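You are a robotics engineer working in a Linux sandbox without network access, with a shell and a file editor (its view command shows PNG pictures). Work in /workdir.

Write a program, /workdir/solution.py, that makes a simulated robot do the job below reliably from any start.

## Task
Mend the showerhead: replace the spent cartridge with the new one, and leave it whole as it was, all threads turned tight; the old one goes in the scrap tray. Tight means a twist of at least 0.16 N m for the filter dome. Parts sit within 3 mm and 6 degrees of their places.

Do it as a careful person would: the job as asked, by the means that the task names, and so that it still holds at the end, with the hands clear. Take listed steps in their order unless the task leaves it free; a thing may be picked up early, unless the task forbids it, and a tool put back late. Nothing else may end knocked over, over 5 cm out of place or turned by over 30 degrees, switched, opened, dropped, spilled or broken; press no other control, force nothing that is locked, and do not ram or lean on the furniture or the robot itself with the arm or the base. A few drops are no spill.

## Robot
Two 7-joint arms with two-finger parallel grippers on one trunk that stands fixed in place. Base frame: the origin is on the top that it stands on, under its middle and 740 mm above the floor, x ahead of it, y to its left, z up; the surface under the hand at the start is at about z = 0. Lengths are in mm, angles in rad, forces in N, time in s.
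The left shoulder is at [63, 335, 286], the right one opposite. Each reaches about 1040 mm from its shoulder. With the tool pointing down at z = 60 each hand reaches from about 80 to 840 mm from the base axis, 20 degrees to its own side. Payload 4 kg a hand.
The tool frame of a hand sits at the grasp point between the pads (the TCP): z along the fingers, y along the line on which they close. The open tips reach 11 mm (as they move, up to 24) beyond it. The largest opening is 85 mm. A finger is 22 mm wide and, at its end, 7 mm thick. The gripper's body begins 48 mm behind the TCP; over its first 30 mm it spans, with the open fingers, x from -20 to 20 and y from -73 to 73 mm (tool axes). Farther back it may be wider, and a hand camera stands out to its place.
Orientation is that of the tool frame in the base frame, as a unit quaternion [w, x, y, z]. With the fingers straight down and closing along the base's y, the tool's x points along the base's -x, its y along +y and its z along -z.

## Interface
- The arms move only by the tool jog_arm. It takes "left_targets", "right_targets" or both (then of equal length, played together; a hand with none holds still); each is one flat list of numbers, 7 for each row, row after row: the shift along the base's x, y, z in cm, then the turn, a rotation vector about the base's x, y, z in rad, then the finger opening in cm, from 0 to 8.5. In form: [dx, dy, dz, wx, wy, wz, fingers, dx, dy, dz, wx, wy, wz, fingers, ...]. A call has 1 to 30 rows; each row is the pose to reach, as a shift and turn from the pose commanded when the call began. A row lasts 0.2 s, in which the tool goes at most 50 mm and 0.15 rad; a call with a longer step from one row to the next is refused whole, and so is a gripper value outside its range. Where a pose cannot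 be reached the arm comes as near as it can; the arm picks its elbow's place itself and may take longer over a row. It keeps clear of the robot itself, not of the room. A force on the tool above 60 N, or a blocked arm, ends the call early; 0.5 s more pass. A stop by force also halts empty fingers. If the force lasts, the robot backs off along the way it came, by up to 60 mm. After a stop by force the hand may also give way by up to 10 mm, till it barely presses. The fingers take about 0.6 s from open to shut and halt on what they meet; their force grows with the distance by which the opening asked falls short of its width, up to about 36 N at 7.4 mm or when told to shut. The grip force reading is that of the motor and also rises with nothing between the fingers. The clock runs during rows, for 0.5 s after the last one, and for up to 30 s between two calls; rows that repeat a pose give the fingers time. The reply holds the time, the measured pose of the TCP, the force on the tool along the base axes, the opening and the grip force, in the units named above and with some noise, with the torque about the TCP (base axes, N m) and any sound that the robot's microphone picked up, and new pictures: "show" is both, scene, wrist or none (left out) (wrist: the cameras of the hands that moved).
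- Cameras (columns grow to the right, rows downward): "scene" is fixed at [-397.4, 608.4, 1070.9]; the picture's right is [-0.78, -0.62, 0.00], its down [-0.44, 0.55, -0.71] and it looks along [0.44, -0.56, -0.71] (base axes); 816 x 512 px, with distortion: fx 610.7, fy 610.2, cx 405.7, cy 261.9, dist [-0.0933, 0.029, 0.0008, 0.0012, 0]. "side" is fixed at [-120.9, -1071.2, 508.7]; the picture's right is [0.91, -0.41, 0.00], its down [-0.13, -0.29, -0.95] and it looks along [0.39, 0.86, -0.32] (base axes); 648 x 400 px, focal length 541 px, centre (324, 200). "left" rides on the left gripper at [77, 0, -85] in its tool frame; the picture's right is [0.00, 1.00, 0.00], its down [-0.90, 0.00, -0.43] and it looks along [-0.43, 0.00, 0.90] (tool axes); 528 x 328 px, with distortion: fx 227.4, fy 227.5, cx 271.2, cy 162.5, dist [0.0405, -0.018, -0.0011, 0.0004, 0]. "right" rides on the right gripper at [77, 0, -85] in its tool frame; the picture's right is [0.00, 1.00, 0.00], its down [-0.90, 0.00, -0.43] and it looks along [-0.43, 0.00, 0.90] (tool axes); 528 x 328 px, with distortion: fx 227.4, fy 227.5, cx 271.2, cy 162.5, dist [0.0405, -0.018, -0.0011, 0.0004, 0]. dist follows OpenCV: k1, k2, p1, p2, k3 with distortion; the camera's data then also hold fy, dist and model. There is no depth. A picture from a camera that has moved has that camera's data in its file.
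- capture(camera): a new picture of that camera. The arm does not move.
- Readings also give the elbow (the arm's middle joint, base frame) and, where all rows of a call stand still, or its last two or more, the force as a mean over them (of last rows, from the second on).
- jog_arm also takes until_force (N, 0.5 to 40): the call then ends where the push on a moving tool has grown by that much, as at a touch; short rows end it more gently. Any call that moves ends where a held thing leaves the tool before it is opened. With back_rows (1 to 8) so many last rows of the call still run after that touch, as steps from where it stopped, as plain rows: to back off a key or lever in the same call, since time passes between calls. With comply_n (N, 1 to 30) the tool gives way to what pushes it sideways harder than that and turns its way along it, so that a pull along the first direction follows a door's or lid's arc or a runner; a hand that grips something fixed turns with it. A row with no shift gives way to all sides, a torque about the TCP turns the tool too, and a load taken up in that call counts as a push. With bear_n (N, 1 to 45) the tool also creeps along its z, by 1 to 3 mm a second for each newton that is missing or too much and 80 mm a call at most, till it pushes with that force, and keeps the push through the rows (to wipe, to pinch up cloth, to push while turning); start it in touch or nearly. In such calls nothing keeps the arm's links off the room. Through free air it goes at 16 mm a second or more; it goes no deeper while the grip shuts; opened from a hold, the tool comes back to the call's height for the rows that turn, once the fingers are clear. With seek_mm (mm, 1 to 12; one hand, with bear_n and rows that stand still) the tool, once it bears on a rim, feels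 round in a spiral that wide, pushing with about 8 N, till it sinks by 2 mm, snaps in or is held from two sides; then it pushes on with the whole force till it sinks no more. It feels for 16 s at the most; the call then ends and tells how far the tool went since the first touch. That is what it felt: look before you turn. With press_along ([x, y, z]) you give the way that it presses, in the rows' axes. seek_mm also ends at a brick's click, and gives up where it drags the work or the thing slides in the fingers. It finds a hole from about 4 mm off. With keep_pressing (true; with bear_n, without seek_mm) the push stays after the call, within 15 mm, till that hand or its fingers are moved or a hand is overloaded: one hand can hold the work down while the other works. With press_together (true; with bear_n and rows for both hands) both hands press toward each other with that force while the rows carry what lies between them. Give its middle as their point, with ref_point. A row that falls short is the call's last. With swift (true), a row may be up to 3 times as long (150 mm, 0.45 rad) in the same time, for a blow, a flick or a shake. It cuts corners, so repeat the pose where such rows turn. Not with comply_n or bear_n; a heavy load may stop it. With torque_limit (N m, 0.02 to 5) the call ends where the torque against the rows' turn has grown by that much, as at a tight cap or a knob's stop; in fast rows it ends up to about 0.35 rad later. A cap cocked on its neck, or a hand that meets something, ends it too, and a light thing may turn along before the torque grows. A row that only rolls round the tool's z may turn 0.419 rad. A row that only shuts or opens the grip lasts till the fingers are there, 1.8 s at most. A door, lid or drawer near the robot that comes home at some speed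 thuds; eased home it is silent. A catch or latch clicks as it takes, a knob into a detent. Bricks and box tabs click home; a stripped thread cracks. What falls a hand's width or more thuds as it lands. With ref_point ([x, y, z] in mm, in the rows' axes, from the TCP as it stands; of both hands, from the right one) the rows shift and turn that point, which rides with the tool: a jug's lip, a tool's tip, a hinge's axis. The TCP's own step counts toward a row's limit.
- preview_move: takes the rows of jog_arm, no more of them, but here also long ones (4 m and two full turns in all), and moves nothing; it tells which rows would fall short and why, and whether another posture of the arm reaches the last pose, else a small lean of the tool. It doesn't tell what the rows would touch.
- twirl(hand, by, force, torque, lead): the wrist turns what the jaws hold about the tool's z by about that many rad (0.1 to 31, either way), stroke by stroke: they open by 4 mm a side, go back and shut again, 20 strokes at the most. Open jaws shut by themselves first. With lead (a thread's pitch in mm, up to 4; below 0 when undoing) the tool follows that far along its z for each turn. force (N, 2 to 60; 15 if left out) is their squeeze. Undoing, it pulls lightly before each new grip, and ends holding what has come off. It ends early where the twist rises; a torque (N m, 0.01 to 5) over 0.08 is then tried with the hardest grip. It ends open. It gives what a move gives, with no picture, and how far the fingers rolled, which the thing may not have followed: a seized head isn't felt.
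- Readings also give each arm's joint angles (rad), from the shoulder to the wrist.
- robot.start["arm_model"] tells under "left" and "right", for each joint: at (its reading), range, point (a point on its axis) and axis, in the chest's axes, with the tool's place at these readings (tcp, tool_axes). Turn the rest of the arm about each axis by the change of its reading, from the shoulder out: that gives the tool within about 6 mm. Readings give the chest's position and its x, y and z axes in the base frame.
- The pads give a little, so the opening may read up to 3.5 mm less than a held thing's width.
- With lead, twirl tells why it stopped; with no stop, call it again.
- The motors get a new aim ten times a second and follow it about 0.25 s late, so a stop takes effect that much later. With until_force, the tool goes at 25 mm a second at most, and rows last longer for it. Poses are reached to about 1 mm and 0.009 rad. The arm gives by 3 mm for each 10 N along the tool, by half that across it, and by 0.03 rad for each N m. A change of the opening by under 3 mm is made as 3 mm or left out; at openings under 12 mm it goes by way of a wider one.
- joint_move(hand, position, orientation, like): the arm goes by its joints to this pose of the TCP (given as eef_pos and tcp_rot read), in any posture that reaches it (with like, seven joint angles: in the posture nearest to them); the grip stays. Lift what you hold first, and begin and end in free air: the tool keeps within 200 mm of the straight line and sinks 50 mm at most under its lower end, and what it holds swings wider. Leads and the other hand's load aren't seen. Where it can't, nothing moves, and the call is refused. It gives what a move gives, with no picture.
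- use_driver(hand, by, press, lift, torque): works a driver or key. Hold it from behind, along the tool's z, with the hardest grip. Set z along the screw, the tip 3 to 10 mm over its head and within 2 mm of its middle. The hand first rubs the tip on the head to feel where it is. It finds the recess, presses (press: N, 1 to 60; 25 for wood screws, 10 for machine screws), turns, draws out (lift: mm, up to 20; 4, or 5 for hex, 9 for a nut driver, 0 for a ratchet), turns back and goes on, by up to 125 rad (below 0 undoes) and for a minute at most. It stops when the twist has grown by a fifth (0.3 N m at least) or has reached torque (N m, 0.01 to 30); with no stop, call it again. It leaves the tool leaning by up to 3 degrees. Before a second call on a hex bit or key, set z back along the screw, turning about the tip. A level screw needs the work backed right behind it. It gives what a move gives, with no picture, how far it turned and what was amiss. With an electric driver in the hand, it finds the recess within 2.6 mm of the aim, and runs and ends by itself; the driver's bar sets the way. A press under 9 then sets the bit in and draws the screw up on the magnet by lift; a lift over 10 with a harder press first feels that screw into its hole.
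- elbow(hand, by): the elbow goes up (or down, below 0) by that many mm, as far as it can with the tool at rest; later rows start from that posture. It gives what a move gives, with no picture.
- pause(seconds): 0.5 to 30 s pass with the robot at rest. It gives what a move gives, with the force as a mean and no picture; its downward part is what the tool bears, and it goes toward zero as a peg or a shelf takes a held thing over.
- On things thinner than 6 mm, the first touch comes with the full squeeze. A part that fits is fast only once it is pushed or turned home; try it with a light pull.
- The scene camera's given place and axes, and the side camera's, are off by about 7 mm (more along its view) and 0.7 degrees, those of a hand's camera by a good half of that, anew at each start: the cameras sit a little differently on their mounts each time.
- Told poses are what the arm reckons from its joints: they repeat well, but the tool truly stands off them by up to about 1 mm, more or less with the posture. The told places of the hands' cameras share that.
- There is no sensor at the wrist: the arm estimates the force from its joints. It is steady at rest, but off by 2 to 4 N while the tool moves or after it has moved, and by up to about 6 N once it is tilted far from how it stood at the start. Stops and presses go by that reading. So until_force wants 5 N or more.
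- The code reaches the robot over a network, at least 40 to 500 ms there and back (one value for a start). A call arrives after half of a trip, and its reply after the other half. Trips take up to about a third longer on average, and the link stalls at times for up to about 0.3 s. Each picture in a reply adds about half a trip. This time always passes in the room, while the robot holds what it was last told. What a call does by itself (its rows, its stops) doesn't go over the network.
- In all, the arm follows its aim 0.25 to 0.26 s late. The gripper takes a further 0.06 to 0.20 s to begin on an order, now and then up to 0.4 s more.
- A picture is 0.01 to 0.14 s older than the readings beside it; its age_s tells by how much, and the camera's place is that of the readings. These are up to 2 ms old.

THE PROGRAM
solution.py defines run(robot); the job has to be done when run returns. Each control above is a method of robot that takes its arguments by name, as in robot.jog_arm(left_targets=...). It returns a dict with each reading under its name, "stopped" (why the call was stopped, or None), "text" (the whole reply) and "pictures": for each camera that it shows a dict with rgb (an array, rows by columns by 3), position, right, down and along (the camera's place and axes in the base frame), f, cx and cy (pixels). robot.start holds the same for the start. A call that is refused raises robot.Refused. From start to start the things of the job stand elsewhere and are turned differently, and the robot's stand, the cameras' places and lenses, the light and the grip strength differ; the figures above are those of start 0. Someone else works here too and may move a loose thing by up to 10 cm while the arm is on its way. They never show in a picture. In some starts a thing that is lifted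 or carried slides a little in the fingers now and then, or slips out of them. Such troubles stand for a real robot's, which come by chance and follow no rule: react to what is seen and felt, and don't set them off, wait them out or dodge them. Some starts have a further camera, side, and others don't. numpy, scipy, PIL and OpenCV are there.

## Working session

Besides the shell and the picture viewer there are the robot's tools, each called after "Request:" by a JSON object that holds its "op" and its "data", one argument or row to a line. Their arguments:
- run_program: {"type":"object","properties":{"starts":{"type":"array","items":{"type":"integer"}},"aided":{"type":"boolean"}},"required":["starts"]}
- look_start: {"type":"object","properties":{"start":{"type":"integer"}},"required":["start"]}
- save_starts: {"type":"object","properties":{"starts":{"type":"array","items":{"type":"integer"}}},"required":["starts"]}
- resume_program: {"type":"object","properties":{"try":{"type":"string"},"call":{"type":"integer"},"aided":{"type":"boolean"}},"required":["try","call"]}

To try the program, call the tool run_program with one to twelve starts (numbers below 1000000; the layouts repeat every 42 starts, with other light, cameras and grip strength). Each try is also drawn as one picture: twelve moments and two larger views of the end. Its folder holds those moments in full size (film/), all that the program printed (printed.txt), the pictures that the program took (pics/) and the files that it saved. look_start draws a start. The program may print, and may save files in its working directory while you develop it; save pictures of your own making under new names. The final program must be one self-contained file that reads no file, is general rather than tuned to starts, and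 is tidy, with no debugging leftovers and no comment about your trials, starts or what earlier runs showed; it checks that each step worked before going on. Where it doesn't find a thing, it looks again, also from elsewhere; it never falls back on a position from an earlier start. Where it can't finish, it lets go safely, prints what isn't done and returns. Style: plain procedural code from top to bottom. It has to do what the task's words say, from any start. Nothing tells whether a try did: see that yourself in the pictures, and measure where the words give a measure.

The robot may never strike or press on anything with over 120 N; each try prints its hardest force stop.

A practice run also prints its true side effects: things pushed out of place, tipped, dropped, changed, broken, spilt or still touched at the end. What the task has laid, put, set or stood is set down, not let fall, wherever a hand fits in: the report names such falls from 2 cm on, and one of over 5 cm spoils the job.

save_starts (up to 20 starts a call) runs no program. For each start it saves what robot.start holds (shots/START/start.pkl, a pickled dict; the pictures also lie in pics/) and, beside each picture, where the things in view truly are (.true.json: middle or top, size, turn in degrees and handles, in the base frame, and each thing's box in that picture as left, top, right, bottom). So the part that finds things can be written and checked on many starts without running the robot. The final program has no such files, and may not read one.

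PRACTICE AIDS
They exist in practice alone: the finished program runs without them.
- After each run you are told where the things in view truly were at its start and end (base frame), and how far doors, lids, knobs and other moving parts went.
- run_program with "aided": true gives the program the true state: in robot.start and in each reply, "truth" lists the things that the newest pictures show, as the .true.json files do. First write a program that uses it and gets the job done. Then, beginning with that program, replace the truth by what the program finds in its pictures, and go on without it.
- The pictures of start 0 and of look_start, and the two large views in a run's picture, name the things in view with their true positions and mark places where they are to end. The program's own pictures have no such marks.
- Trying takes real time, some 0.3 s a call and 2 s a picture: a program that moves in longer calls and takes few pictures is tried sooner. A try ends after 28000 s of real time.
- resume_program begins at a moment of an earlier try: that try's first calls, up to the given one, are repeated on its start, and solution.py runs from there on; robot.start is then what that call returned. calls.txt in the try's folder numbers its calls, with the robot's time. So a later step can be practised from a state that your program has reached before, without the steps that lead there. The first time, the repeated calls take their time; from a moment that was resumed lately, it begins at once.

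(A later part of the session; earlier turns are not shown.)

```bash
cd /workdir && sed -n 620,1200p src/core.py
```

```text
        return values.mean() + 0.04 * (len(values) - 1) - 0.08 * (place[4] > 0)

    def fitted(place):
        turnable = name == 'tray' or 0 < place[4] < np.pi
        return climb(score, place, np.diag([6, 6, 0, 0.25, 0])[[0, 1, 3] if turnable else [0, 1]])

    fits = []
    if name in standing_about():
        if score(now.places[name]) == -1:
            return -1, None
        value, place = fitted(now.places[name])
        fits.append((value + 0.1, place))
    if thorough or not fits or fits[0][0] < 0.6:
        guesses = [place for view, mask in zip(views, usable)
                   for spot in likely_spots(view, name, mask) for place in ways_to_rest(name, spot)]
        guesses.sort(key=lambda place: -score(place, 1))
        finds = [fitted(place) for tilt, count in ((0, 3 * len(views)), (QUARTER, 4), (NOSE_DOWN, 4), (np.pi, 2))
                 for place in [guess for guess in guesses if guess[4] == tilt][:count]]
        for value, place in finds:
            if not any(rival > value and apart(place, other) < 20 for rival, other in finds):
                value = score(place, 1.0 / len(views)) - doubt(name, place, views, usable) - 0.2 * (not thorough)
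                fits.append((max(value, 0), place))
    return max(fits, key=lambda fit: fit[0], default=(0, None))


def chart(view):
    """Add the table top and the open floor that a view shows to the map."""
    pixels = project(view.camera, GROUND)
    near = apart(GROUND, view.camera.position) < 2 * view.camera.position[2]
    upright = {name: place_of(name) for name in accounted_for() if place_of(name)[4] == 0}
    known = view.clear & covered_by(view, upright)
    now.table |= near & (sample(view.table, pixels) > 0.9)
    now.open |= near & (sample(view.table | view.beyond | known, pixels) > 0.9)

    robot = np.min([apart(GROUND, spot) for spot in [(0, 0), *now.shoulder.values()]], axis=0) < 85
    patches, _ = ndimage.label(ndimage.binary_opening(now.open | robot, disc(1)))
    free = ndimage.binary_closing(patches == np.bincount(patches[patches > 0]).argmax(), disc(4))
    room = np.zeros(free.shape, np.uint8)
    fill(room, np.argwhere(free | now.visited)[:, ::-1], 1)
    now.to_unknown = ndimage.distance_transform_edt(free) * CELL - 8
    now.to_wall = ndimage.distance_transform_edt(room) * CELL - 8
    table = ndimage.binary_opening(now.table, disc(1))
    now.top = ndimage.distance_transform_edt(ndimage.distance_transform_edt(~table) * CELL < 80) * CELL > 75
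    now.to_edge = ndimage.distance_transform_edt(now.top & free) * CELL


def on_map(field, points):
    cells = np.round((points[..., :2] - GROUND[0, 0, :2]) / CELL).astype(int)
    return field[tuple(np.moveaxis(np.clip(cells, 0, np.array(field.shape) - 1), -1, 0))]


def observe(hand, wanted=None):
    """Take a picture and bring the places of the things in it up to date; `view.seen` names them."""
    view = develop(snapshot(hand))
    view.seen = {'body'} if now.holder else set()
    for name in list(now.places):
        if name in now.stack or is_held(name) or name in view.seen or (now.holder and name != wanted):
            continue
        value, place = recognise([view], name, name == wanted)
        if value >= 0.5:
            close = np.linalg.norm(place[:3] - view.camera.position) < 330
            exact = pinpoint(view, name, place) if close and place[4] == 0 and THINGS[name].ring else None
            now.places[name] = place if exact is None else exact
            now.lost.discard(name)
            view.seen.add(name)
        elif value > -1 and name == wanted and name not in now.lost:
            refute(name)
    chart(view)
    return view


def pad_mount(views):
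    """The shift of a hand's camera on its mount, from the edges of its own dark pads."""
    light = np.max([tones(view.picture['rgb'])[..., 2] for view in views], axis=0)
    light = np.minimum(light, np.median(light[:190]) - 0.3)
    position, axes = views[0].tool
    half = views[0].opening / 2
    ends, backs = box(np.arange(-8, 9, 2), (-half, half), (7.5,)), box((-11,), (-half, half), np.arange(-22, 5, 3))
    edges = np.r_[ends, backs]
    outward = np.r_[np.tile([0, 0, 1.5], (len(ends), 1)), np.tile([-1.2, 0, 0], (len(backs), 1))]
    points = position + np.stack([edges + outward, edges - outward]) @ axes.T
    camera = camera_of(views[0].picture, np.zeros(6))
    shift = np.zeros(3)
    for step, count in ((1, 14), (0.2, 7)):
        shifts = shift + box(*[step * np.arange(-count, count + 1)] * 3)
        outside, inside = sample(light, project(camera, points[:, None] - (shifts @ camera.axes.T)[:, None]))
        shift = shifts[(outside - inside).mean(1).argmax()]
    return np.r_[shift, 0, 0, 0]


def fit_mount(views, rings):
    """Refine a camera's mount from views of the showerhead's circles. Tells whether they agree."""
    hand, first = views[0].hand, views[0]
    start = now.mount[hand]
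    pads = first.tool[0] + box((-11,), (-42.5, 42.5), (-20, 7.5)) @ first.tool[1].T
    pad_pixels = project(camera_of(first.picture, start), pads)
    guess = np.r_[start, now.places['body'][:2]]

    def misses(values):
        cameras = [camera_of(view.picture, values[:6]) for view in views]
        parts = [ring_misses(cameras[index], name, resting(name, values[6:], floor), edge) / 0.6
                 for index, name, floor, edge in edges]
        return np.concatenate([*parts, (project(cameras[0], pads) - pad_pixels).ravel(), values[3:6] / 0.007])

    for reach in (6, 3, 2):
        for view in views:
            view.camera = camera_of(view.picture, guess[:6])
        edges = [(index, name, floor, ring_edge(view, name, resting(name, guess[6:], floor), reach))
                 for index, view in enumerate(views) for name, floor in rings]
        if min(len(edge) for *_, edge in edges) < 20:
            return False
        fit = least_squares(misses, guess, loss='soft_l1', x_scale=[1, 1, 1, 0.004, 0.004, 0.004, 1, 1])
        guess = fit.x
    if np.median(abs(fit.fun)) > 0.9:
        return False
    now.mount[hand], now.places['body'][:2] = guess[:6], guess[6:]
    return True


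# ---------------------------------------------------------------- planning

def hand_shape(opening, held=None):
    """Upright drums (x, y, z, radius, depth) round the hand and what it holds, in the tool's frame."""
    half, tip = opening / 2, fingertip(opening)
    finger = np.array([(6, half + 3, tip - 5, 5), (-6, half + 3, tip - 5, 5), (0, half + 8, tip - 28, 12),
                       (0, 0.55 * half + 30, -45, 20), (0, 0.3 * half + 38, -78, 20), (58, 28, -152, 22)])
    balls = np.r_[finger, finger * [1, -1, 1, 1],
                  [(0, 0, -90, 40), (0, 0, -135, 40), (0, 0, -185, 42), (0, 0, -245, 44), (0, 0, -WRIST, 55),
                   (82, 0, -97, 22), (55, 0, -110, 12), (-45, 0, -92, 20), (-45, 0, -115, 20)]]
    shape = np.c_[balls, balls[:, 3]]
    if held:
        shape = np.r_[shape, np.c_[held.rims[::2], np.tile([3, held.leeway], (len(held.rims[::2]), 1))]]
    return shape


def arm_balls(hand, stances, opening):
    """Balls (x, y, z, radius) round the hand and the forearm, which may swing, for each stance."""
    shape, joints = hand_shape(opening), posture(hand, stances)[0]
    centres = shape[:, :3] @ attitude(stances).transpose(0, 2, 1) + stances[:, None, :3]
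    wrist = wrists(stances)
    elbow = now.shoulder[hand] + UPPER_ARM * tipped(-side(hand) * joints[:, 0], joints[:, 1])[:, :, 2]
    forearm = wrist[:, None] + (elbow - wrist)[:, None] * np.linspace(0.2, 1, 5)[:, None]
    radii = np.tile(np.r_[shape[:, 3], np.linspace(55, 80, 5)], (len(stances), 1))
    return np.dstack([np.concatenate([centres, forearm], 1), radii])


def between_arms(balls, others):
    """The least gap between each of one arm's sets of balls and each of the other's."""
    flat, flat_others = balls.reshape(-1, 4), others.reshape(-1, 4)
    spans = cdist(flat[:, :3], flat_others[:, :3]) - flat[:, 3:] - flat_others[:, 3]
    return spans.reshape(*balls.shape[:2], *others.shape[:2]).min((1, 3))


def crowding(hand, stances, others):
    """The cost of a hand's rising from each of its stances, beside each stance of the other hand."""
    beside = arm_balls(other_than(hand), others, THINGS['body'].girth)
    gap = np.min([between_arms(arm_balls(hand, stances + rise * UP, 63), beside) for rise in (0, 35, 70)], axis=0)
    own, other = (np.arctan2(wrist[:, 1], wrist[:, 0]) for wrist in (wrists(stances), wrists(others)))
    crossed = side(hand) * (own[:, None] - other) < 0
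    return np.where(gap < 5, np.inf, np.interp(gap, (5, 9, 30), (6, 2.5, 0)) + 4 * crossed)


def obstacles(ignore=()):
    """What stands on the table, as level capsules (x0, y0, x1, y1, radius, top)."""
    capsules = MAST + [(*shoulder[:2], *shoulder[:2], 52, np.inf) for shoulder in now.shoulder.values()]
    for name in set(standing_about()) - set(ignore):
        place, thing = now.places[name], THINGS[name]
        if name == 'tray':
            corners = points_of(name, place, box((-71, 71), (-51, 51), (0,))[[0, 1, 3, 2, 0]])[:, :2]
            capsules += [(*one, *other, 4, thing.height) for one, other in zip(corners, corners[1:])]
        elif name == 'body':
            capsules += [(*place[:2], *place[:2], radius, z) for radius, z in ((55, 14), (44, 30), (28, top_of(name)))]
        else:
            inset = min(thing.radius, thing.height) / 2
            ends = points_of(name, place, box((0,), (0,), (inset, thing.height - inset)))[:, :2]
            capsules.append((*ends[0], *ends[1], thing.radius, top_of(name)))
    return np.array(capsules)


def gaps(points, capsules):
    """The level distance from each point to each capsule."""
    offset, along = points[..., None, :2] - capsules[:, :2], capsules[:, 2:4] - capsules[:, :2]
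    share = np.clip((offset * along).sum(-1) / np.maximum((along ** 2).sum(-1), 1e-9), 0, 1)
    return np.linalg.norm(offset - share[..., None] * along, axis=-1) - capsules[:, 4]


def least_height(stances, shape, margin, ignore=()):
    """The lowest z at which the hand is clear, for the other values of each stance."""
    centres = shape[:, :3] @ attitude(stances).transpose(0, 2, 1) + stances[:, None, :3] * [1, 1, 0]
    reach, capsules = shape[:, 3] + margin, obstacles(ignore)
    below = np.where(gaps(centres, capsules) < reach[:, None], capsules[:, 5], 0).max(-1)
    below = np.where(on_map(now.to_unknown, centres) < reach, np.maximum(below, TALL), below)
    below = np.where(on_map(now.to_wall, centres) < reach, np.inf, below)
    return (below + shape[:, 4] - centres[..., 2]).max(-1)


def route(hand, goal, other_at=None, start=None, held=None):
    """A clear path for a hand to a stance, low if it carries a part; None if there is none.

    Where the other hand is, where this one starts and what it holds are as they are now, unless given.
    """
    start = stance_of(hand) if start is None else start
    held = now.held if now.held and now.held.hand == hand else held
    opening = THINGS[held.name].girth if held else max(width(hand), now.opening[hand])
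    shape = hand_shape(opening, held)
    other = other_than(hand)
    beside = arm_balls(other, (stance_of(other) if other_at is None else other_at)[None], width(other))
    detours = [np.zeros(3)] + [offset for radius in (70, 150, 250) for offset in circle(radius, 0, 8)]
    best, least = None, np.inf
    for detour in detours:
        via = (start + goal) / 2 + np.r_[detour, 0, 0]
        for corners in ([start, via, goal], [start, np.r_[via[:3], start[3:]], np.r_[via[:3], goal[3:]], goal]):
            path = subdivide(corners, 10, 0.1)
            floor = least_height(path, shape, 18)
            narrow = floor > np.maximum(path[:, 2], TALL - 90)
            floor = np.where(narrow, least_height(path, shape, 4), floor) + 6
            way = np.r_[0, np.cumsum(np.maximum(apart(path[1:], path[:-1]), 60 * abs(np.diff(path[:, 3]))))]
            if held:
                path[:, 2] = min(start[2], goal[2])
            else:
                floor = np.maximum(floor, np.minimum(170, np.minimum(start[2] + way, goal[2] + way[-1] - way)))
            if floor.max() > HIGH + 40:
                continue
            slopes = floor - 1.5 * np.maximum(abs(way[:, None] - way) - 10, 0)
            path[:, 2] = np.maximum(path[:, 2], slopes.max(1))
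            joints, strain = posture(hand, path[1:])
            if np.isinf(strain[2:]).any() or abs(np.diff(joints, axis=0)).max(initial=0) > 0.7:
                continue
            gap = between_arms(arm_balls(hand, path[::2], opening), beside)[:, 0]
            if gap.min() < min(0, gap[0] - 5):
                continue
            cost = way[-1] + 30 * narrow.sum() + (3 if held else 1) * path[:, 2].max()
            if cost < least:
                best, least = np.r_[path, [goal]], cost
            if not detour.any() and not narrow.any() and path[:, 2].max() < max(start[2], goal[2], 170) + 15:
                return best
    return best


def travel(hand, goal):
    path = route(hand, goal)
    if path is None:
        raise Mishap(f'there is no clear way for the {hand} hand')
    glide(hand, path)


def previews_well(paths):
    """Whether the hands can follow their paths, one after the other, without meeting a stop or the robot."""
    targets = {}
    for turn, (hand, path) in enumerate(paths.items()):
        rows = subdivide([stance_of(hand), *path], 10, 0.05)
        progress = np.clip(np.linspace(0, len(paths), 31)[1:] - turn, 0, 1)
        targets.update(rows_to(hand, rows[np.round(progress * (len(rows) - 1)).astype(int)]))
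    try:
        return 'fall short' not in now.robot.preview_move(**targets)['text']
    except now.robot.Refused:
        return False


def rise_to(hand, height):
    """Go straight up toward a height, as far as the arm reaches."""
    stance = stance_of(hand)
    for z in np.arange(height, stance[2] + 5, -15):
        above = np.r_[stance[:2], z, stance[3:]]
        if previews_well({hand: [above]}):
            glide(hand, [above])
            return


def park(hand):
    """Fold an arm away, high up and as far out to its own side as the room allows. Tells whether it could."""
    if hand in now.parked:
        return True
    mind_elbow(hand)
    for angle in side(hand) * np.radians(np.arange(100, -61, -20)):
        stance = np.r_[now.shoulder[hand][:2] + 290 * np.array([np.cos(angle), np.sin(angle)]), HIGH, angle, 0]
        if least_height(stance[None], hand_shape(WIDE), 30)[0] < HIGH:
            path = route(hand, stance)
            if path is not None and previews_well({hand: path}):
                glide(hand, path, step=45)
                mind_elbow(hand)
                now.parked.add(hand)
                return True
    return False


def make_way_for(hand):
    other = other_than(hand)
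    if not (other == now.holder or park(other) or (park(hand) and park(other))):
        raise Mishap(f'there is no room to park the {other} arm')
    now.parked.discard(hand)
    mind_elbow(hand)
< truncated lines 293-296 >
...that put a point of the tool's frame on any of `points`, with any of the headings."""
    stances = np.array([(*point[:3], heading, lean) for point in points for heading in headings], float)
    stances[:, :3] -= attitude(stances) @ offset
    bearing = azimuth(hand, wrists(stances))
    stances[:, 3] = bearing + wrapped(stances[:, 3] - bearing)
    return stances


def ranked(hand, stances, rise, shape, ignore=(), costs=0):
    """Those stances that are clear, and within reach up to `rise` above, best first, with their costs.

    Stances that have been tried before cost more, so that a second try differs from the first.
    """
    costs = costs + np.maximum(posture(hand, stances)[1], posture(hand, stances + rise * UP)[1])
    stances, costs = stances[np.isfinite(costs)], costs[np.isfinite(costs)]
    if len(stances):
        for margin, penalty in ((4, np.inf), (12, 2), (25, 1)):
            costs = costs + np.where(least_height(stances, shape, margin, ignore) > stances[:, 2], penalty, 0)
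        costs += 0.15 * abs(stances[:, 3] - stance_of(hand)[3])
        costs += sum(3 * (abs(stances - old) < [8, 8, 8, 0.4, 0.1]).all(1) for owner, old in now.tried if owner == hand)
        if now.holder:
            costs += crowding(hand, stances, stance_of(now.holder)[None])[:, 0]
    return [(costs[index], stances[index]) for index in np.argsort(costs) if np.isfinite(costs[index])]


def varied(choices):
    """The best few of some ranked stances, leaving out those that are much like a better one."""
    kept = []
    for _, stance in choices:
        if len(kept) < 12 and all(apart(stance, old) > 30 or abs(stance[3] - old[3]) > 0.4 for old in kept):
            kept.append(stance)
    return kept


def first_workable(hand, choices, rise):
    """The first of the ranked stances that the hand can come down to from `rise` above.

    A held part is carried over tall things only if no low way leads to any of them.
    """
    high_ways = []
    for stance in varied(choices):
        make_way_for(hand)
        path = route(hand, stance + rise * UP)
        if path is not None and previews_well({hand: [*path, stance]}):
            if not now.held or path[:, 2].max() < TALL - 50:
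                return stance
            high_ways.append(stance)
    return high_ways[0] if high_ways else None


def span_for(name):
    """The opening with which the fingers come down round a thing."""
    return WIDE if name in now.askew else THINGS[name].girth + 22


def hover_for(name, goal):
    """How far above its place at the goal a carried part clears everything there."""
    thing = THINGS[name]
    walls = {'body': thing.entry - thing.seat, 'tray': THINGS['tray'].height - TRAY_FLOOR, 'table': 0}
    return walls[goal] + thing.slide + 8


def hold_for(name, place, stance):
    """How a part at `place` sits in a hand that closes on it in `stance`, squared and centred by the jaws."""
    thing, axes = THINGS[name], attitude(stance)
    tilt = QUARTER if place[4] == NOSE_DOWN else place[4]  # a quarter turn lets it settle on its foot, too
    turn = axes.T @ tipped(stance[3], np.copysign(tilt, np.cos(place[3] - stance[3])))
    middle = (place[:3] - stance[:3]) @ axes * [1, 0, 1]
    return SimpleNamespace(name=name, lean=stance[4], tilt=tilt, leeway=thing.slide, middle=middle, axis=turn[:, 2],
                           rims=middle + drum(thing.radius, -thing.height / 2, thing.height / 2) @ turn.T)


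def lowest_pinch(lean):
    """How near to a floor the pads can take hold without the fingertips touching it."""
    return 3 + 8 * np.cos(lean) + 11 * abs(np.sin(lean))


def grasps(hand, name, headings, lean):
    """Ranked stances for taking a thing where it is, and how far above them the hand looks first."""
    thing, place = THINGS[name], place_of(name)
    along = thing.pinch if place[4] == 0 else max(min(thing.pinch, thing.height / 2), lowest_pinch(1))
    pinch = points_of(name, place, np.array([0, 0, along]))
    floor = THINGS['body'].height if name in now.stack else place[2] - half_height(name, place[4])
    pinch[2] = max(pinch[2], floor + lowest_pinch(lean))
    deepest = top_of(name) - PALM - 9
    if name != 'body' or 'dome' in now.stack:
        pinch[2] = max(pinch[2], deepest)
    elif deepest > pinch[2] and abs(lean) < 0.8:  # only a leaning hand gets at the collar past a tall load
        return [], 0
    stances = aimed(hand, [pinch], headings, lean, np.array([0, 0, fingertip(thing.girth) - 8]))
    rise = max(top_of(name) + 33 - stances[0, 2], 45)
    shape = hand_shape(span_for(name))
    return ranked(hand, stances, rise, shape, [name, 'body'] if name in now.stack else [name]), rise


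def braces(name):
    """Ways for one hand to hold the body by its collar while the other pulls a part off it, the best first."""
    options = []
    bearings = [np.arctan2(*now.places[thing][[1, 0]]) for thing in ('tray', 'body')]
    for hand in HANDS:
        pulls = [take for lean in LEANS[:5] for take in grasps(other_than(hand), name, HEADINGS, lean)[0]]
        blocks_tray = side(hand) * (bearings[0] - bearings[1]) > 0
        for lean in (0.85, 0.95, -0.9, -1.2) if pulls else ():
            holds, rise = grasps(hand, 'body', HEADINGS, lean)
            if holds:
                pulling, holding = (np.array([stance for _, stance in takes]) for takes in (pulls, holds))
                costs = crowding(other_than(hand), pulling, holding)
                costs += [[cost + 1.5 * blocks_tray] for cost, _ in pulls]
                options += [SimpleNamespace(cost=cost + column.min(), hand=hand, stance=stance, rise=rise,
                                            pull=pulling[column.argmin()])
                            for (cost, stance), column in zip(holds, costs.T) if np.isfinite(column.min())]
    return sorted(options, key=lambda option: option.cost)


def releases(hand, hold, pitch, targets, goal):
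    """Ranked stances for putting a held part, pitched by so much, on a target (x, y, floor, cost)."""
    tilt = abs(hold.tilt - abs(pitch))
    middles = [resting(hold.name, target, target[2] + 0.5, tilt=tilt) for target in targets]
    stances = aimed(hand, middles, HEADINGS, hold.lean + pitch, hold.middle)
    shape = hand_shape(THINGS[hold.name].girth + 16, SimpleNamespace(rims=hold.rims, leeway=-1))
    ignore = [hold.name, 'body'] if goal == 'body' else [hold.name]
    costs = np.repeat(np.array(targets)[:, 3], len(HEADINGS))
    if tilt and goal == 'table':  # lay it where a hand can lean toward its top, to stand it up
        axis = attitude(stances) @ hold.axis
        regrasps = np.c_[stances[:, :3], np.arctan2(axis[:, 1], axis[:, 0]), np.full(len(axis), 0.8)]
        cramped = least_height(regrasps, hand_shape(WIDE), 20, [hold.name]) > regrasps[:, 2]
        costs += 20 * (cramped | np.isinf([posture(each, regrasps)[1] for each in HANDS]).all(0))
    return ranked(hand, stances, hover_for(hold.name, goal), shape, ignore, costs)


def free_spots(name, taker):
    """Targets on the open table from which the hand `taker` can take a part again, the best first."""
    spots = GROUND[::4, ::4].reshape(-1, 3)
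    radius, body = THINGS[name].radius, now.places['body']
    spots = spots[on_map(now.to_edge, spots) > radius + 20]
    room = np.minimum(gaps(spots, obstacles([name])).min(1), on_map(now.to_unknown, spots)) - radius
    strain = np.max([posture(taker, np.c_[spots[:, :2], np.full(len(spots), z), azimuth(taker, spots),
                                          np.zeros(len(spots))])[1] for z in (25, 140)], axis=0)
    lanes = [(*body[:2], *now.places[end][:2], 20, 0) for end in (NEW, 'tray') if end != name]
    ways = np.linspace(place_of(name)[:3], spots, 12)[2:]
    costs = (strain + apart(spots, body) / 90 + 6 * ramp(-room, -85, -25)
             + 3 * ramp(-on_map(now.to_edge, spots), -120, -40)
             + 4 * ramp(-on_map(now.to_unknown, ways).min(0), -70, -20)
             + 2 * (SPENT in now.stack and name != SPENT) * ramp(-apart(spots, body), -200, -150)
             + 1.5 * ramp(-gaps(spots, np.array(lanes)).min(1), -radius - 50, -radius)
             + sum(3 * ramp(-apart(spots, stance_of(hand)), -200, -130) for hand in now.parked - {taker}))
    costs[(room < 25) | (apart(spots, now.places['tray']) < 75)] = np.inf
    chosen = []
    for index in np.argsort(costs)[:np.isfinite(costs).sum()]:
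        if len(chosen) < 60 and all(apart(spots[index], other) > 45 for other in chosen):
            chosen.append(np.r_[spots[index], costs[index]])
    return chosen


def targets_at(name, goal):
    if goal == 'body':
        return [np.r_[now.places['body'][:2], THINGS[name].seat, 0]]
    if goal == 'tray':
        points = points_of('tray', now.places['tray'], box((0, -25, 25), (0,), (TRAY_FLOOR,)))
        return list(np.c_[points, (0, 0.5, 0.5)])
    taker = now.worker
    if name == SPENT:
        taker = min(HANDS, key=lambda hand: abs(apart(now.places['tray'], now.shoulder[hand]) - 400))
    return free_spots(name, taker)


def leads_on(hand, name, grasp, pitch, goal, other_at=None):
    """Whether a part that is taken with this grasp can be carried to the goal, past the other arm."""
    hold = hold_for(name, place_of(name), grasp)
    start = grasp + hover_for(name, 'body' if name in now.stack else 'table') * UP
    targets = targets_at(name, goal)
    puts = varied(targets and releases(hand, hold, pitch, targets, goal))
    return any(route(hand, put + hover_for(name, goal) * UP, other_at, start, hold) is not None for put in puts[:6])


def styles(name, goal):
    """The ways to take and turn a part, as (hands, headings, lean, pitch, cost)."""
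    heading, tilt = place_of(name)[3:]
    hands = [hand for hand in HANDS if hand != now.holder]
    if goal == 'body' or (name in now.stack and name not in now.askew and not now.holder):
        return [([now.worker], HEADINGS, 0, 0, 0)] if tilt == 0 else []
    if tilt == 0:
        return [(hands, HEADINGS, lean, 0, 0) for lean in LEANS]
    ways = [(hands, [heading, heading + np.pi], lean, 0, 0 if goal == 'tray' else 50) for lean in LEANS]
    for lean in (0.45, 0.6, 0.8):
        ways.append((hands, [heading] if tilt < 2 else HEADINGS, lean, -QUARTER, 0))
        ways.append((hands, [heading + np.pi] if tilt < 2 else HEADINGS, lean - QUARTER, QUARTER, 0))
    return ways


def plan_move(name, goal):
    """A hand, a grasp and a pitch with which a part can be taken to the goal in one go, or None."""
    targets, moves = targets_at(name, goal), []
    for hands, headings, lean, pitch, cost in styles(name, goal) if targets else []:
        for hand in hands:
            takes, rise = grasps(hand, name, headings, lean)
            puts = takes and releases(hand, hold_for(name, place_of(name), takes[0][1]), pitch, targets, goal)
            if puts:
                moves.append((cost + takes[0][0] + puts[0][0] + 1.5 * (hand != now.worker),
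                              hand, takes, rise, puts, pitch))
    for _, hand, takes, rise, puts, pitch in sorted(moves, key=lambda move: move[0])[:8]:
        grasp = first_workable(hand, takes, rise)
        if grasp is None or not leads_on(hand, name, grasp, pitch, goal):
            continue
        if first_workable(hand, puts, hover_for(name, goal)) is not None:
            return SimpleNamespace(hand=hand, grasp=grasp, rise=rise, pitch=pitch, goal=goal)
    return None


# ---------------------------------------------------------------- finding things

def survey():
    """Look all round from a high spot for each hand; learn the cameras, the table and what is on it."""
    for hand in HANDS:
        now.visited |= apart(GROUND, stance_of(hand)) < 50
        rise_to(hand, HIGH)
    views = []
    for hand in HANDS:
        start = stance_of(hand)
        spot = np.r_[max(start[0] - 130, 270), start[1], HIGH, 0, 0]
        spot[3] = azimuth(hand, spot)
        now.visited |= apart(GROUND, spot) < 140
        roll = np.r_[0, 0, 0, np.copysign(2.1, start[3] - spot[3]), 0]
        glide(hand, [spot + roll])
        own = [snapshot(hand)]
        glide(hand, [spot])
        mind_elbow(hand)
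        own.append(snapshot(hand))
        glide(hand, [spot - roll])
        own.append(snapshot(hand))
        now.tone[hand] = table_tone([view.picture for view in own])
        now.mount[hand] = pad_mount(own)
        views += [develop(view) for view in own]
    for view in views:
        chart(view)
    for name in ('tray', 'body', NEW):
        value, place = recognise(views, name, True)
        now.places[name] = place if value >= 0.5 else resting(name, now.places.get('body', (200, 0)))
        if value < 0.5:
            lose(name)
    for view in views:
        chart(view)


def look_at(spot, distance, wanted, turn_round=False):
    """Bring a hand to this distance from a spot on the table and observe; None if neither hand gets there."""
    for hand in sorted(HANDS, key=lambda hand: hand in now.parked):
        stances = np.concatenate([aimed(hand, [(*spot[:2], 0)], HEADINGS, lean, np.array([0, 0, distance]))
                                  for lean in (0, -0.4, 0.4, -0.7)])
        alike = 4 * turn_round * (np.cos(stances[:, 3] - stance_of(hand)[3]) > 0)
        stance = first_workable(hand, ranked(hand, stances, 0, hand_shape(WIDE), costs=alike), 0)
        if stance is not None:
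            now.opening[hand] = WIDE
            now.tried.append((hand, stance))
            travel(hand, stance)
            return observe(hand, wanted)
    return None


def shows_seated(view, name):
    """Whether a view shows a part sitting squarely in the showerhead. Notes how far a cartridge stands proud."""
    thing, body = THINGS[name], now.places['body']
    face = np.array([circle(radius, thing.ring[1]) for radius in ((18.5, 19.3, 20) if name == 'cap' else (14,))])
    fits = []
    for proud in range(0, 33, 4) if name in (NEW, SPENT) else [0]:
        place = resting(name, body, thing.seat + proud)
        exact = pinpoint(view, name, place)
        if exact is not None and apart(exact, place) < 4.5:
            colour = sample(view.colour[thing.colour], project(view.camera, points_of(name, exact, face)))
            shows = shows_inlet(view, exact) if name == 'dome' else colour.max(0).mean()
            snug = abs(ring_misses(view.camera, name, exact, ring_edge(view, name, exact, 2))) < 0.7
            if shows > 0.4 and (name in now.stack or snug.mean() > 0.75):
                fits.append((snug.sum() - 4 * apart(exact, place), proud))
    if fits:
        now.proud[name] = max(fits)[1] if max(fits)[1] > 4 else 0
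    return bool(fits)


def may_sit(name):
    """Whether the showerhead is ready to take this part."""
    return now.stack == {SPENT: [], NEW: [], 'cap': now.stack[:1], 'dome': now.stack[:2]}.get(name)


def spotted(name, spots, distance):
    """Look for a lost thing from above these spots. Tells whether it was seen, on the table or in its seat."""
    for index, spot in enumerate(spots[on_map(now.to_wall, spots) > 0]):
```

```bash
cd /workdir && sed -n 1200,1806p src/core.py
```

```text
    for index, spot in enumerate(spots[on_map(now.to_wall, spots) > 0]):
        view = look_at(spot, distance, name, turn_round=index > 0)
        if view and name in now.lost and may_sit(name) and 'body' in view.seen and shows_seated(view, name):
            now.stack.append(name)
            now.lost.remove(name)
        if name not in now.lost:
            return True
    return False


def search(name):
    """Look for a lost thing from above where it last was, and then farther and farther round.

    A part that was over the showerhead and shows nowhere near it is next felt for on top of it.
    """
    last = now.places[name][:3] * [1, 1, 0]
    if spotted(name, np.array([last, last]), 210) or spotted(name, last + circle(180, 0, 4), 260):
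        return
    if may_sit(name) and apart(last, now.places['body']) < 80 and now.felt_for.count(name) < 3:
        now.felt_for.append(name)
        count_askew(name)
    elif not spotted(name, last + circle(400, 0, 8), 260):
        raise Impasse(f'the {name} is nowhere to be seen')


def inspect():
    """Look down on the showerhead, to make sure of its place and of the loose part on top of it."""
    view = look_at(now.places['body'], 210, 'body')
    if view is None or 'body' not in view.seen:
        lose('body')
        return
    now.in_doubt = False
    if now.stack and not now.askew and now.still_to_undo <= 0 and not shows_seated(view, now.stack[-1]):
        lose(now.stack[-1])


# ---------------------------------------------------------------- taking and putting

def close_on(hand, name):
    set_fingers(hand, THINGS[name].girth - 9)
    excess = width(hand) - THINGS[name].girth
    if excess < -4 or (excess > 4 and name not in now.askew):
        if name in now.askew or name not in now.stack:
            refute(name)
        raise Mishap(f'the fingers did not close on the {name}')


def come_down(hand, stance, name):
    """Lower the open hand round a thing, in two stages so that the second mends the first."""
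    if any(glide(hand, [stage], step=5, touch=10) for stage in (stance + 12 * UP, stance)) and name not in now.askew:
        raise Mishap(f'the hand met something on its way down to the {name}')


def look_before(name, hand, stance, rise):
    """Hover over a planned stance and look. Returns the stance corrected, or None if it is to be planned anew."""
    anchor = 'body' if name in now.stack else name
    planned = place_of(name).copy()
    travel(hand, stance + rise * UP)
    view = observe(hand, anchor)
    if anchor not in view.seen:
        lose(anchor)
        return None
    if name in now.stack and name not in now.askew and not shows_seated(view, name):
        lose(name)
        return None
    change = place_of(name) - planned
    if np.linalg.norm(change[:3]) > 8 or change[4] or abs(wrapped(change[3])) * planned[4] > 0.25:
        return None
    return stance + np.r_[change[:3], 0, 0]


def close_round(name, hand, grasp, rise):
    """Look, come down and close on a thing. Returns its place, or None if the grasp is to be planned anew."""
    anchor = 'body' if name in now.stack else name
    now.opening[hand] = span_for(name)
    grasp = look_before(name, hand, grasp, rise)
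    if grasp is None:
        return None
    place = place_of(name).copy()
    now.tried.append((hand, grasp))
    come_down(hand, grasp, name)
    if anchor not in observe(hand).seen or apart(place_of(name), place) > 7:
        raise Mishap(f'the {name} is no longer between the fingers')
    close_on(hand, name)
    return place


def take(name, move):
    """Carry out a planned grasp. Tells whether the part is in the hand; if not, it is to be planned anew."""
    hand = move.hand
    place = close_round(name, hand, move.grasp, move.rise)
    if place is None:
        return False
    start = stance_of(hand)
    now.held = hold_for(name, place, start)
    now.held.hand, now.held.pitch = hand, move.pitch
    if name not in now.stack:
        glide(hand, [start + hover_for(name, 'table') * UP], step=12)
        return True
    clear = start + (hover_for(name, 'body') - now.proud.get(name, 0)) * UP
    unstack(name)
    if not now.holder:
        lift_off(start)
    glide(hand, [clear], step=4 if now.holder else 20)
    return True


def lift_off(start):
    """Begin to lift the gripped part off the showerhead, making sure that the body stays down."""
    hand, name, body = now.held.hand, now.held.name, now.places['body']
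    for rise in (12, 20):
        glide(hand, [start + rise * UP], step=6)
        exact = pinpoint(develop(snapshot(hand)), 'body', body)
        if exact is None or apart(exact, body) > 3.5:
            glide(hand, [start - 2 * UP], step=2, touch=6)
            now.held = None
            now.stack.append(name)
            now.stuck.add(name)
            raise Mishap(f'the body came up with the {name}')
    now.places['body'] = exact


def plan_brace(name, goal):
    """The best of the braces that both hands can take up, and from which the part can be carried off; or None."""
    for brace in braces(name)[:30]:
        hand, puller = brace.hand, other_than(brace.hand)
        make_way_for(hand)
        lead, follow = route(hand, brace.stance + brace.rise * UP), route(puller, brace.pull + 70 * UP, brace.stance)
        if lead is None or follow is None:
            continue
        if (previews_well({hand: [*lead, brace.stance], puller: [*follow, brace.pull]})
                and any(leads_on(puller, name, brace.pull, 0, end, brace.stance) for end in (goal, 'table'))):
            return brace
    return None


def hold_body(name, goal):
    """Grip the body's collar with one hand, so that the other can pull a part off. Tells whether there was a way."""
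    brace = plan_brace(name, goal)
    if brace:
        now.tried.append((brace.hand, brace.stance))
        now.opening[brace.hand] = span_for('body')
        travel(brace.hand, brace.stance + brace.rise * UP)
        come_down(brace.hand, brace.stance, 'body')
        close_on(brace.hand, 'body')
        now.holder = brace.hand
    return brace is not None


def release_body():
    if now.holder:
        hand = now.holder
        set_fingers(hand, span_for('body'))
        now.holder = None
        make_way_for(hand)
        rise_to(hand, 170)


def let_go():
    """Open the fingers and rise clear of the part."""
    hand, name, middle = now.held.hand, now.held.name, held_place()
    stance, tilt = stance_of(hand), abs(now.held.tilt - abs(now.held.pitch))
    axis = attitude(stance) @ now.held.axis
    heading = np.arctan2(axis[1], axis[0]) if tilt else 0
    now.places[name] = resting(name, middle, TRAY_FLOOR * in_tray(middle), heading, tilt)
    now.held = None
    set_fingers(hand, width(hand) + 16)
    glide(hand, [np.r_[stance[:2], max(top_of(name) + 33, stance[2] + 45), stance[3:]]], step=20)
    set_fingers(hand, WIDE)


def carry_over(goal):
    """Carry the held part over its goal, looking again on arrival; returns the stance that puts it there."""
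    hand, name = now.held.hand, now.held.name
    rise = hover_for(name, goal)
    for _ in range(4):
        targets = targets_at(name, goal)
        release = first_workable(hand, targets and releases(hand, now.held, now.held.pitch, targets, goal), rise)
        if release is None:
            break
        before = now.places.get(goal, release).copy()
        travel(hand, release + rise * UP)
        view = observe(hand, goal)
        if goal in now.lost or (goal == 'body' and goal not in view.seen):
            break
        shift = now.places.get(goal, release)[:2] - before[:2]
        floor = least_height(release[None], hand_shape(width(hand), now.held), 2, [goal] if goal == 'body' else [])
        if floor[0] < release[2] + now.held.leeway + 2 and np.linalg.norm(shift) < 8:
            now.tried.append((hand, release))
            return release + np.r_[shift, 0, 0, 0]
    raise Mishap(f'found no way to put the {name} on the {goal}')


def set_down(goal):
    """Stand the held part on the table or in the tray."""
    hand, name = now.held.hand, now.held.name
    release = carry_over(goal)
    if not glide(hand, [release - 30 * UP], step=3, touch=6):
        raise Mishap(f'the {name} did not come to rest')
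    if stance_of(hand)[2] > release[2] + now.held.leeway + 2:
        raise Mishap(f'the {name} came down on something')
    let_go()
    if name not in observe(hand, name).seen:
        lose(name)


def insert():
    """Lower the held part into its seat in the showerhead, feeling for the way in if it catches."""
    hand, name = now.held.hand, now.held.name
    release, depth = carry_over('body'), THINGS[name].entry - THINGS[name].seat

    def short():
        return stance_of(hand)[2] - release[2]

    for above in (depth + 12, depth + 4):
        if glide(hand, [release + above * UP], step=4, touch=6):
            break
    exact = pinpoint(develop(snapshot(hand)), 'body', now.places['body'])
    if exact is None or apart(exact, now.places['body']) > 2.5:
        raise Mishap('the body is no longer under the hand')
    if not glide(hand, [release - 7 * UP], step=3, touch=6):
        raise Mishap(f'the {name} finds no seat')
    if name == NEW:
        stand_still(hand, 12, bear_n=14)
    if short() > (3 if name == 'cap' else depth - 8):
        stand_still(hand, 3, bear_n=14 if name == NEW else 8, seek_mm=5)
    if short() > depth - 3:
        raise Mishap(f'the {name} does not go into its seat')
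    now.stack.append(name)
    let_go()
    view = observe(hand, 'body')
    if 'body' not in view.seen or not shows_seated(view, name):
        raise Mishap(f'the {name} is not seen to sit in its seat')


def once_opened(plan, *arguments):
    """Plan for the spent cartridge as if the parts above it were off already."""
    stack, now.stack = now.stack, [SPENT]
    try:
        return plan(SPENT, *arguments)
    finally:
        now.stack = stack


def awkwardness():
    """How hard it is for the hands to do what is left to do on the showerhead where it stands."""
    cost = min(turning_room(hand)[2] for hand in HANDS)
    if np.isfinite(cost) and SPENT in now.stack:
        options = once_opened(braces)
        cost += options[0].cost + 8 / len(options) if options else np.inf
    return cost


def shift_body():
    """Slide the showerhead a little way along the table, to where the hands have more room."""
    home, options = now.places['body'].copy(), []
    now.cramped.append(home.copy())
    for shift in np.concatenate([circle(distance, 0, 12 + distance // 10) for distance in (45, 90, 150, 220)]):
        line = home[:3] + np.outer(np.linspace(0, 1, 12), shift)
        room = np.minimum(gaps(line, obstacles(['body'])).min(1), on_map(now.to_edge, line)) - THINGS['body'].radius
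        if room[1:].min() >= min(room[0], 8) and room[-1] > 12 and apart(line[-1], now.cramped).min() > 35:
            now.places['body'] = home + np.r_[shift, 0, 0]
            cost = min(awkwardness(), 50) + np.linalg.norm(shift) / 40 + 3 * ramp(-room[-1], -80, -12)
            options.append((cost, shift))
    now.places['body'] = home
    for _, shift in sorted(options, key=lambda option: option[0]) if len(now.cramped) < 10 else []:
        slide = np.outer(np.linspace(0, 1, 8), np.r_[shift, 0, 0])
        for lean, hand in [(lean, hand) for lean in (0, -0.4, 0.4, -0.8, 0.8) for hand in HANDS]:
            takes, rise = grasps(hand, 'body', HEADINGS, lean)
            takes = [(cost, stance) for cost, stance in takes
                     if np.isfinite(posture(hand, np.r_[stance + slide, stance + slide + rise * UP])[1]).all()
                     and (least_height(stance + slide, hand_shape(span_for('body')), 4, ['body']) <= stance[2]).all()]
            grasp = first_workable(hand, takes, rise)
            if grasp is not None:
                if close_round('body', hand, grasp, rise) is not None:
                    glide(hand, [stance_of(hand) + slide[-1]], step=8)
                    now.places['body'] = now.places['body'] + slide[-1]
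                    set_fingers(hand, span_for('body'))
                    glide(hand, [stance_of(hand) + rise * UP], step=20)
                return
    raise Impasse('the hands have no room to work on the showerhead')


def make_room():
    """Before the showerhead is opened, see that the hands have room for all the work on it."""
    for hand in HANDS:
        park(hand)
    if np.isfinite(awkwardness()) and once_opened(plan_brace, 'tray'):
        now.secured.add('body')
    else:
        shift_body()


def press_home():
    """Push the new cartridge down with the shut fingertips, until its height shows it seated."""
    choose_worker()
    hand = now.worker
    stance = first_workable(hand, *grasps(hand, NEW, HEADINGS, 0))
    if stance is None:
        shift_body()
        return
    now.opening[hand] = WIDE
    stance = look_before(NEW, hand, stance, 50)
    if stance is None:
        return
    home = np.r_[stance[:2], THINGS[NEW].seat + THINGS[NEW].height + fingertip(0), stance[3:]]
    set_fingers(hand, 0)
    if not glide(hand, [home - 5 * UP], step=3, touch=6):
        raise Mishap('the new cartridge is not under the fingertips')
    for push in (25, 45, 45):
        stand_still(hand, 12, bear_n=push)
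        if abs(stance_of(hand)[2] - home[2]) <= 2:
            now.secured.add(NEW)
            now.proud.pop(NEW, 0)
            act('jog_arm', **rows_to(hand, stance_of(hand) + np.outer([15, 30, 45], UP)))
            return
    count_askew(NEW)
    raise Mishap('the new cartridge does not go home')


def bring(name, goal):
    """Make one move of a part toward its goal: 'table', 'tray' or 'body'."""
    if name == 'dome' and name in now.stack and (now.still_to_undo > 0 or name in now.stuck):
        unscrew()
    choose_worker()
    fast = name in now.stack and name not in now.askew and (name == SPENT or name in now.stuck)
    move = None
    if not fast or hold_body(name, goal):
        move = plan_move(name, goal) or (plan_move(name, 'table') if goal != 'table' else None)
    if move and take(name, move):
        if move.goal == 'body':
            insert()
        else:
            set_down(move.goal)
    release_body()
    if move is None and (name in now.stack or apart(now.places[name], now.places['body']) < 150):
        shift_body()
    elif move is None:
        lose(name)
        raise Mishap(f'no hand can take the {name} where it is')


# ---------------------------------------------------------------- the dome's thread

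def turning_room(hand):
    """The middle stance and half the angle of the widest clear turn of a hand round the dome, and its cost."""
    body = now.places['body']
    rolls = np.arange(-2.4, 2.41, 0.1)
    stances = np.array([(*body[:2], 135 - PALM, azimuth(hand, body) + roll, 0) for roll in rolls])
    strain = np.maximum(posture(hand, stances)[1], posture(hand, stances + 90 * UP)[1])
    clear = np.isfinite(strain) & (least_height(stances, hand_shape(76), 8, ['body']) < stances[:, 2])
    halves = np.minimum(ndimage.distance_transform_edt(np.r_[0, clear, 0])[1:-1] - 1, 15) * 0.1
    costs = np.where(halves >= 0.2, strain + 2 / np.maximum(halves, 0.1), np.inf)
    best = costs.argmin()
    return stances[best], halves[best], costs[best]


def choose_worker():
    """Settle on the hand that works upright over the showerhead, and measure its camera's mount."""
    if now.worker is None or np.isinf(turning_room(now.worker)[2]):
        now.worker = min(HANDS, key=lambda hand: turning_room(hand)[2])
    hand = now.worker
    if hand in now.measured and np.isfinite(turning_room(hand)[2]):
        return
    views = []
    for share, rise in ((0, 80), (-1, 80), (1, 80), (0, 170)):
        middle, half, cost = turning_room(hand)
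        if np.isinf(cost):
            shift_body()
            raise Mishap('no hand could stand upright over the showerhead')
        stance = middle + [0, 0, rise, share * half, 0]
        if share or rise == 80 or np.isfinite(posture(hand, stance[None])[1][0]):
            make_way_for(hand)
            now.opening[hand] = WIDE
            travel(hand, stance)
            views.append(observe(hand, 'body'))
            if 'body' not in views[-1].seen:
                raise Mishap('the body is not where it was')
    rings = [('body', 0)] + [('dome', 52)] * (now.tight_top is None)
    if not fit_mount(views, rings):
        raise Mishap('the views of the body do not agree')
    now.measured.add(hand)


def straddle():
    """Bring the open working hand over the dome; returns the headings between which it can turn there."""
    choose_worker()
    hand = now.worker
    make_way_for(hand)
    middle, half, _ = turning_room(hand)
    now.opening[hand] = 76
    travel(hand, middle + 80 * UP)
    if 'body' not in observe(hand, 'body').seen or apart(now.places['body'], middle) > 8:
        raise Mishap('the body is not where it was')
    middle[:2] = now.places['body'][:2]
    ends = []
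    for sign in (-1, 1):
        for turn in np.arange(half, -half, -0.3):
            end = middle + [0, 0, 0, sign * turn, 0]
            if previews_well({hand: [end + 80 * UP, end]}):
                ends.append(end[3])
                break
    if len(ends) < 2 or ends[1] - ends[0] < 0.3:
        shift_body()
        raise Mishap('there was no room to turn the dome')
    return ends


def roll_to(hand, heading, rate, **options):
    """Turn the hand about its own axis; returns why it stopped early, if it did."""
    turn = heading - stance_of(hand)[3]
    count = min(int(abs(turn) / rate) + 1, 30)
    rows = [[0, 0, 0, 0, 0, turn * row / count, now.opening[hand] / 10] for row in range(1, count + 1)]
    return act('jog_arm', **{hand + '_targets': np.ravel(rows).tolist()}, **options)


def grip_dome(heading):
    """Rest the palm on the dome with this heading and close on it; returns the height of its top."""
    hand = now.worker
    mind_elbow(hand)
    roll_to(hand, heading, 0.4)
    over = np.r_[now.places['body'][:2], 135 - PALM, heading, 0]
    if stance_of(hand)[2] > over[2] + 30:
        come_down(hand, over + 18 * UP, 'dome')
    if not glide(hand, [over - 5 * UP], step=3, touch=6):
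        raise Mishap('the dome is not under the palm')
    top = stance_of(hand)[2] + PALM
    close_on(hand, 'dome')
    return top


def ungrip_dome():
    """Open the fingers and lift the palm, far enough to take up the give of the pressed arm."""
    hand = now.worker
    now.places['body'][:2] = stance_of(hand)[:2]
    set_fingers(hand, 76)
    act('jog_arm', **rows_to(hand, stance_of(hand) + np.outer([10, 20], UP)))


def unscrew():
    """Turn the dome loose, stroke by stroke, pressing the body on the table meanwhile."""
    low, high = straddle()
    hand, press = now.worker, PRESS
    if 'dome' in now.stuck:
        now.stuck.remove('dome')
        now.still_to_undo = np.pi
    while now.still_to_undo > 0:
        top = grip_dome(low)
        if now.tight_top is None:
            now.tight_top = top
        by_height = (THREAD_RISE - (top - now.tight_top)) * 2 * np.pi / THREAD_PITCH
        if by_height > now.still_to_undo + 1:
            now.still_to_undo, press = by_height + 1, press + 8
            if press > 45:
                raise Impasse('the dome does not come loose')
        start = stance_of(hand)[3]
        stand_still(hand, 5, bear_n=press, keep_pressing=True)
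        roll_to(hand, min(high, low + now.still_to_undo + 0.2), 0.15, bear_n=press)
        turned = stance_of(hand)[3] - start
        ungrip_dome()
        if turned < 0.1:
            raise Mishap('the hand cannot turn the dome')
        now.still_to_undo -= turned


def twist_after(turn):
    """Press on the gripped dome and turn it on a little; returns the twist that then stays in the hand."""
    hand = now.worker
    roll_to(hand, stance_of(hand)[3] - turn, 0.03, bear_n=PRESS + 4, keep_pressing=True)
    act('pause', seconds=0.7)
    return now.reading[hand + '_moment'][2]


def try_seat(low):
    """Turn the gripped dome on by small steps, if it resists; counts the steps that leave a tight twist in it."""
    slack = twist_after(0)
    twists = [twist_after(0.12) - slack]
    while (max(twists) > TIGHT / 2 and len(twists) < 5 and stance_of(now.worker)[3] > low
           and sum(twist > TIGHT for twist in twists) < 2):
        twists.append(twist_after(0.07) - slack)
    return sum(twist > TIGHT for twist in twists)


def tighten():
    """Screw the dome down to its seat and pull it tight, as its height and the twist show.

    The body slips on the table at about twice the wanted twist, so the thread cannot be overloaded.
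    """
    low, high = straddle()
    hand, turned, stopped, proofs = now.worker, 0, False, 0
    while turned < THREAD_TURN + 6:
        gap = grip_dome(high) - now.tight_top
        start = stance_of(hand)[3]
        if gap > THREAD_RISE + 2.5:
            stand_still(hand, 3, bear_n=8, seek_mm=4)
        stand_still(hand, 5, bear_n=PRESS, keep_pressing=True)
        if gap < (1.0 if stopped else 0.4):
            proofs += try_seat(low)
        if proofs >= 2:
            now.secured.add('dome')
            ungrip_dome()
            return
        now.still_to_undo = min(now.still_to_undo + high - low, THREAD_TURN + 1.5)
        stopped = roll_to(hand, low, 0.12, bear_n=PRESS, torque_limit=0.3 if gap < 1.6 else 0.45)
        turned += max(start - stance_of(hand)[3], 1)
        ungrip_dome()
    if gap < 2.5:
        raise Impasse('the dome does not come tight')
    count_askew('dome')
    raise Mishap('the dome does not take its thread')


# ---------------------------------------------------------------- the job

def recover():
    """After a mishap: put down what is held, open the fingers and rise."""
    for as_planned in (True, False):
        if now.held:
            hand = now.held.hand
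            now.held.pitch *= as_planned
            try:
                clear = least_height(stance_of(hand)[None], hand_shape(width(hand), now.held), 2)[0] + 8
                rise_to(hand, min(clear, stance_of(hand)[2] + 90))
                set_down('table')
            except Mishap as trouble:
                print(trouble)
    if now.held:
        hand, name = now.held.hand, now.held.name
        glide(hand, [stance_of(hand) - held_place()[2] * UP], step=3, touch=6)
        let_go()
        lose(name)
    act('pause', seconds=1.5)
    for hand in HANDS:
        if hand not in now.parked and hand != now.holder:
            set_fingers(hand, max(width(hand), now.opening[hand]) + 20)
            rise_to(hand, 200)
    release_body()


def steps_left():
    """What is still to be done, in order, as (words, function, arguments)."""
    unopened = SPENT in now.stack
    steps = [] if 'body' in now.secured else [('make room round the showerhead', make_room, ())]
    steps += [(f'take the {name} off', bring, (name, 'table')) for name in reversed(now.stack)
              if name != SPENT and (unopened or name in now.askew)]
    if unopened or SPENT in now.lost or not in_tray(now.places[SPENT]):
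        steps.append(('put the spent cartridge in the scrap tray', bring, (SPENT, 'tray')))
    finish = {NEW: ('press the new cartridge home', press_home, ()), 'dome': ('screw the dome tight', tighten, ())}
    for name in WHOLE:
        if unopened or name in now.askew or name not in now.stack:
            steps.append((f'put the {name} on the showerhead', bring, (name, 'body')))
        if name in finish and name not in now.secured:
            steps.append(finish[name])
    return steps


def work():
    """Do whatever the state of things calls for next, until a last look at the tray shows the job done."""
    shaken = last_look = False
    for _ in range(120):
        try:
            if shaken:
                recover()
                shaken = False
            elif not now.places:
                survey()
            elif now.lost:
                search('body' if 'body' in now.lost else min(now.lost))
            elif now.in_doubt:
                inspect()
            elif steps_left():
                _, step, arguments = steps_left()[0]
                step(*arguments)
            elif not last_look:
                lose(SPENT)
                last_look = True
            else:
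                return
        except Mishap as trouble:
            print(trouble)
            shaken = now.in_doubt = True
    raise Impasse('too many attempts have failed')


def run(robot):
    start = robot.start
    vars(now).update(
        robot=robot, reading=start, opening=dict.fromkeys(HANDS, WIDE), parked=set(),
        worker=None, holder=None, held=None, tone={}, mount={}, measured=set(),
        shoulder={hand: np.add(start['chest position'], start['arm_model'][hand]['point'][0]) * [1, 1, 0]
                  + [0, 0, start['chest position'][2]] for hand in HANDS},
        places={}, lost=set(), in_doubt=False, stack=[SPENT, 'cap', 'dome'],
        proud={}, askew=set(), stuck=set(), secured=set(), still_to_undo=THREAD_TURN + 1.5, tight_top=None,
        tried=[], refuted=[], cramped=[], felt_for=[],
        **{layer: np.zeros(GROUND.shape[:2], bool)
           for layer in ('table', 'open', 'visited', 'top', 'to_unknown', 'to_wall', 'to_edge')})
    try:
        work()
        print('The showerhead is mended.')
    except Impasse as trouble:
        print(f'Stopped: {trouble}. Not done: ' + '; '.join(words for words, _, _ in steps_left()))
    try:
        recover()
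        for hand in HANDS:
            park(hand)
    except Mishap as trouble:
        print(trouble)
```

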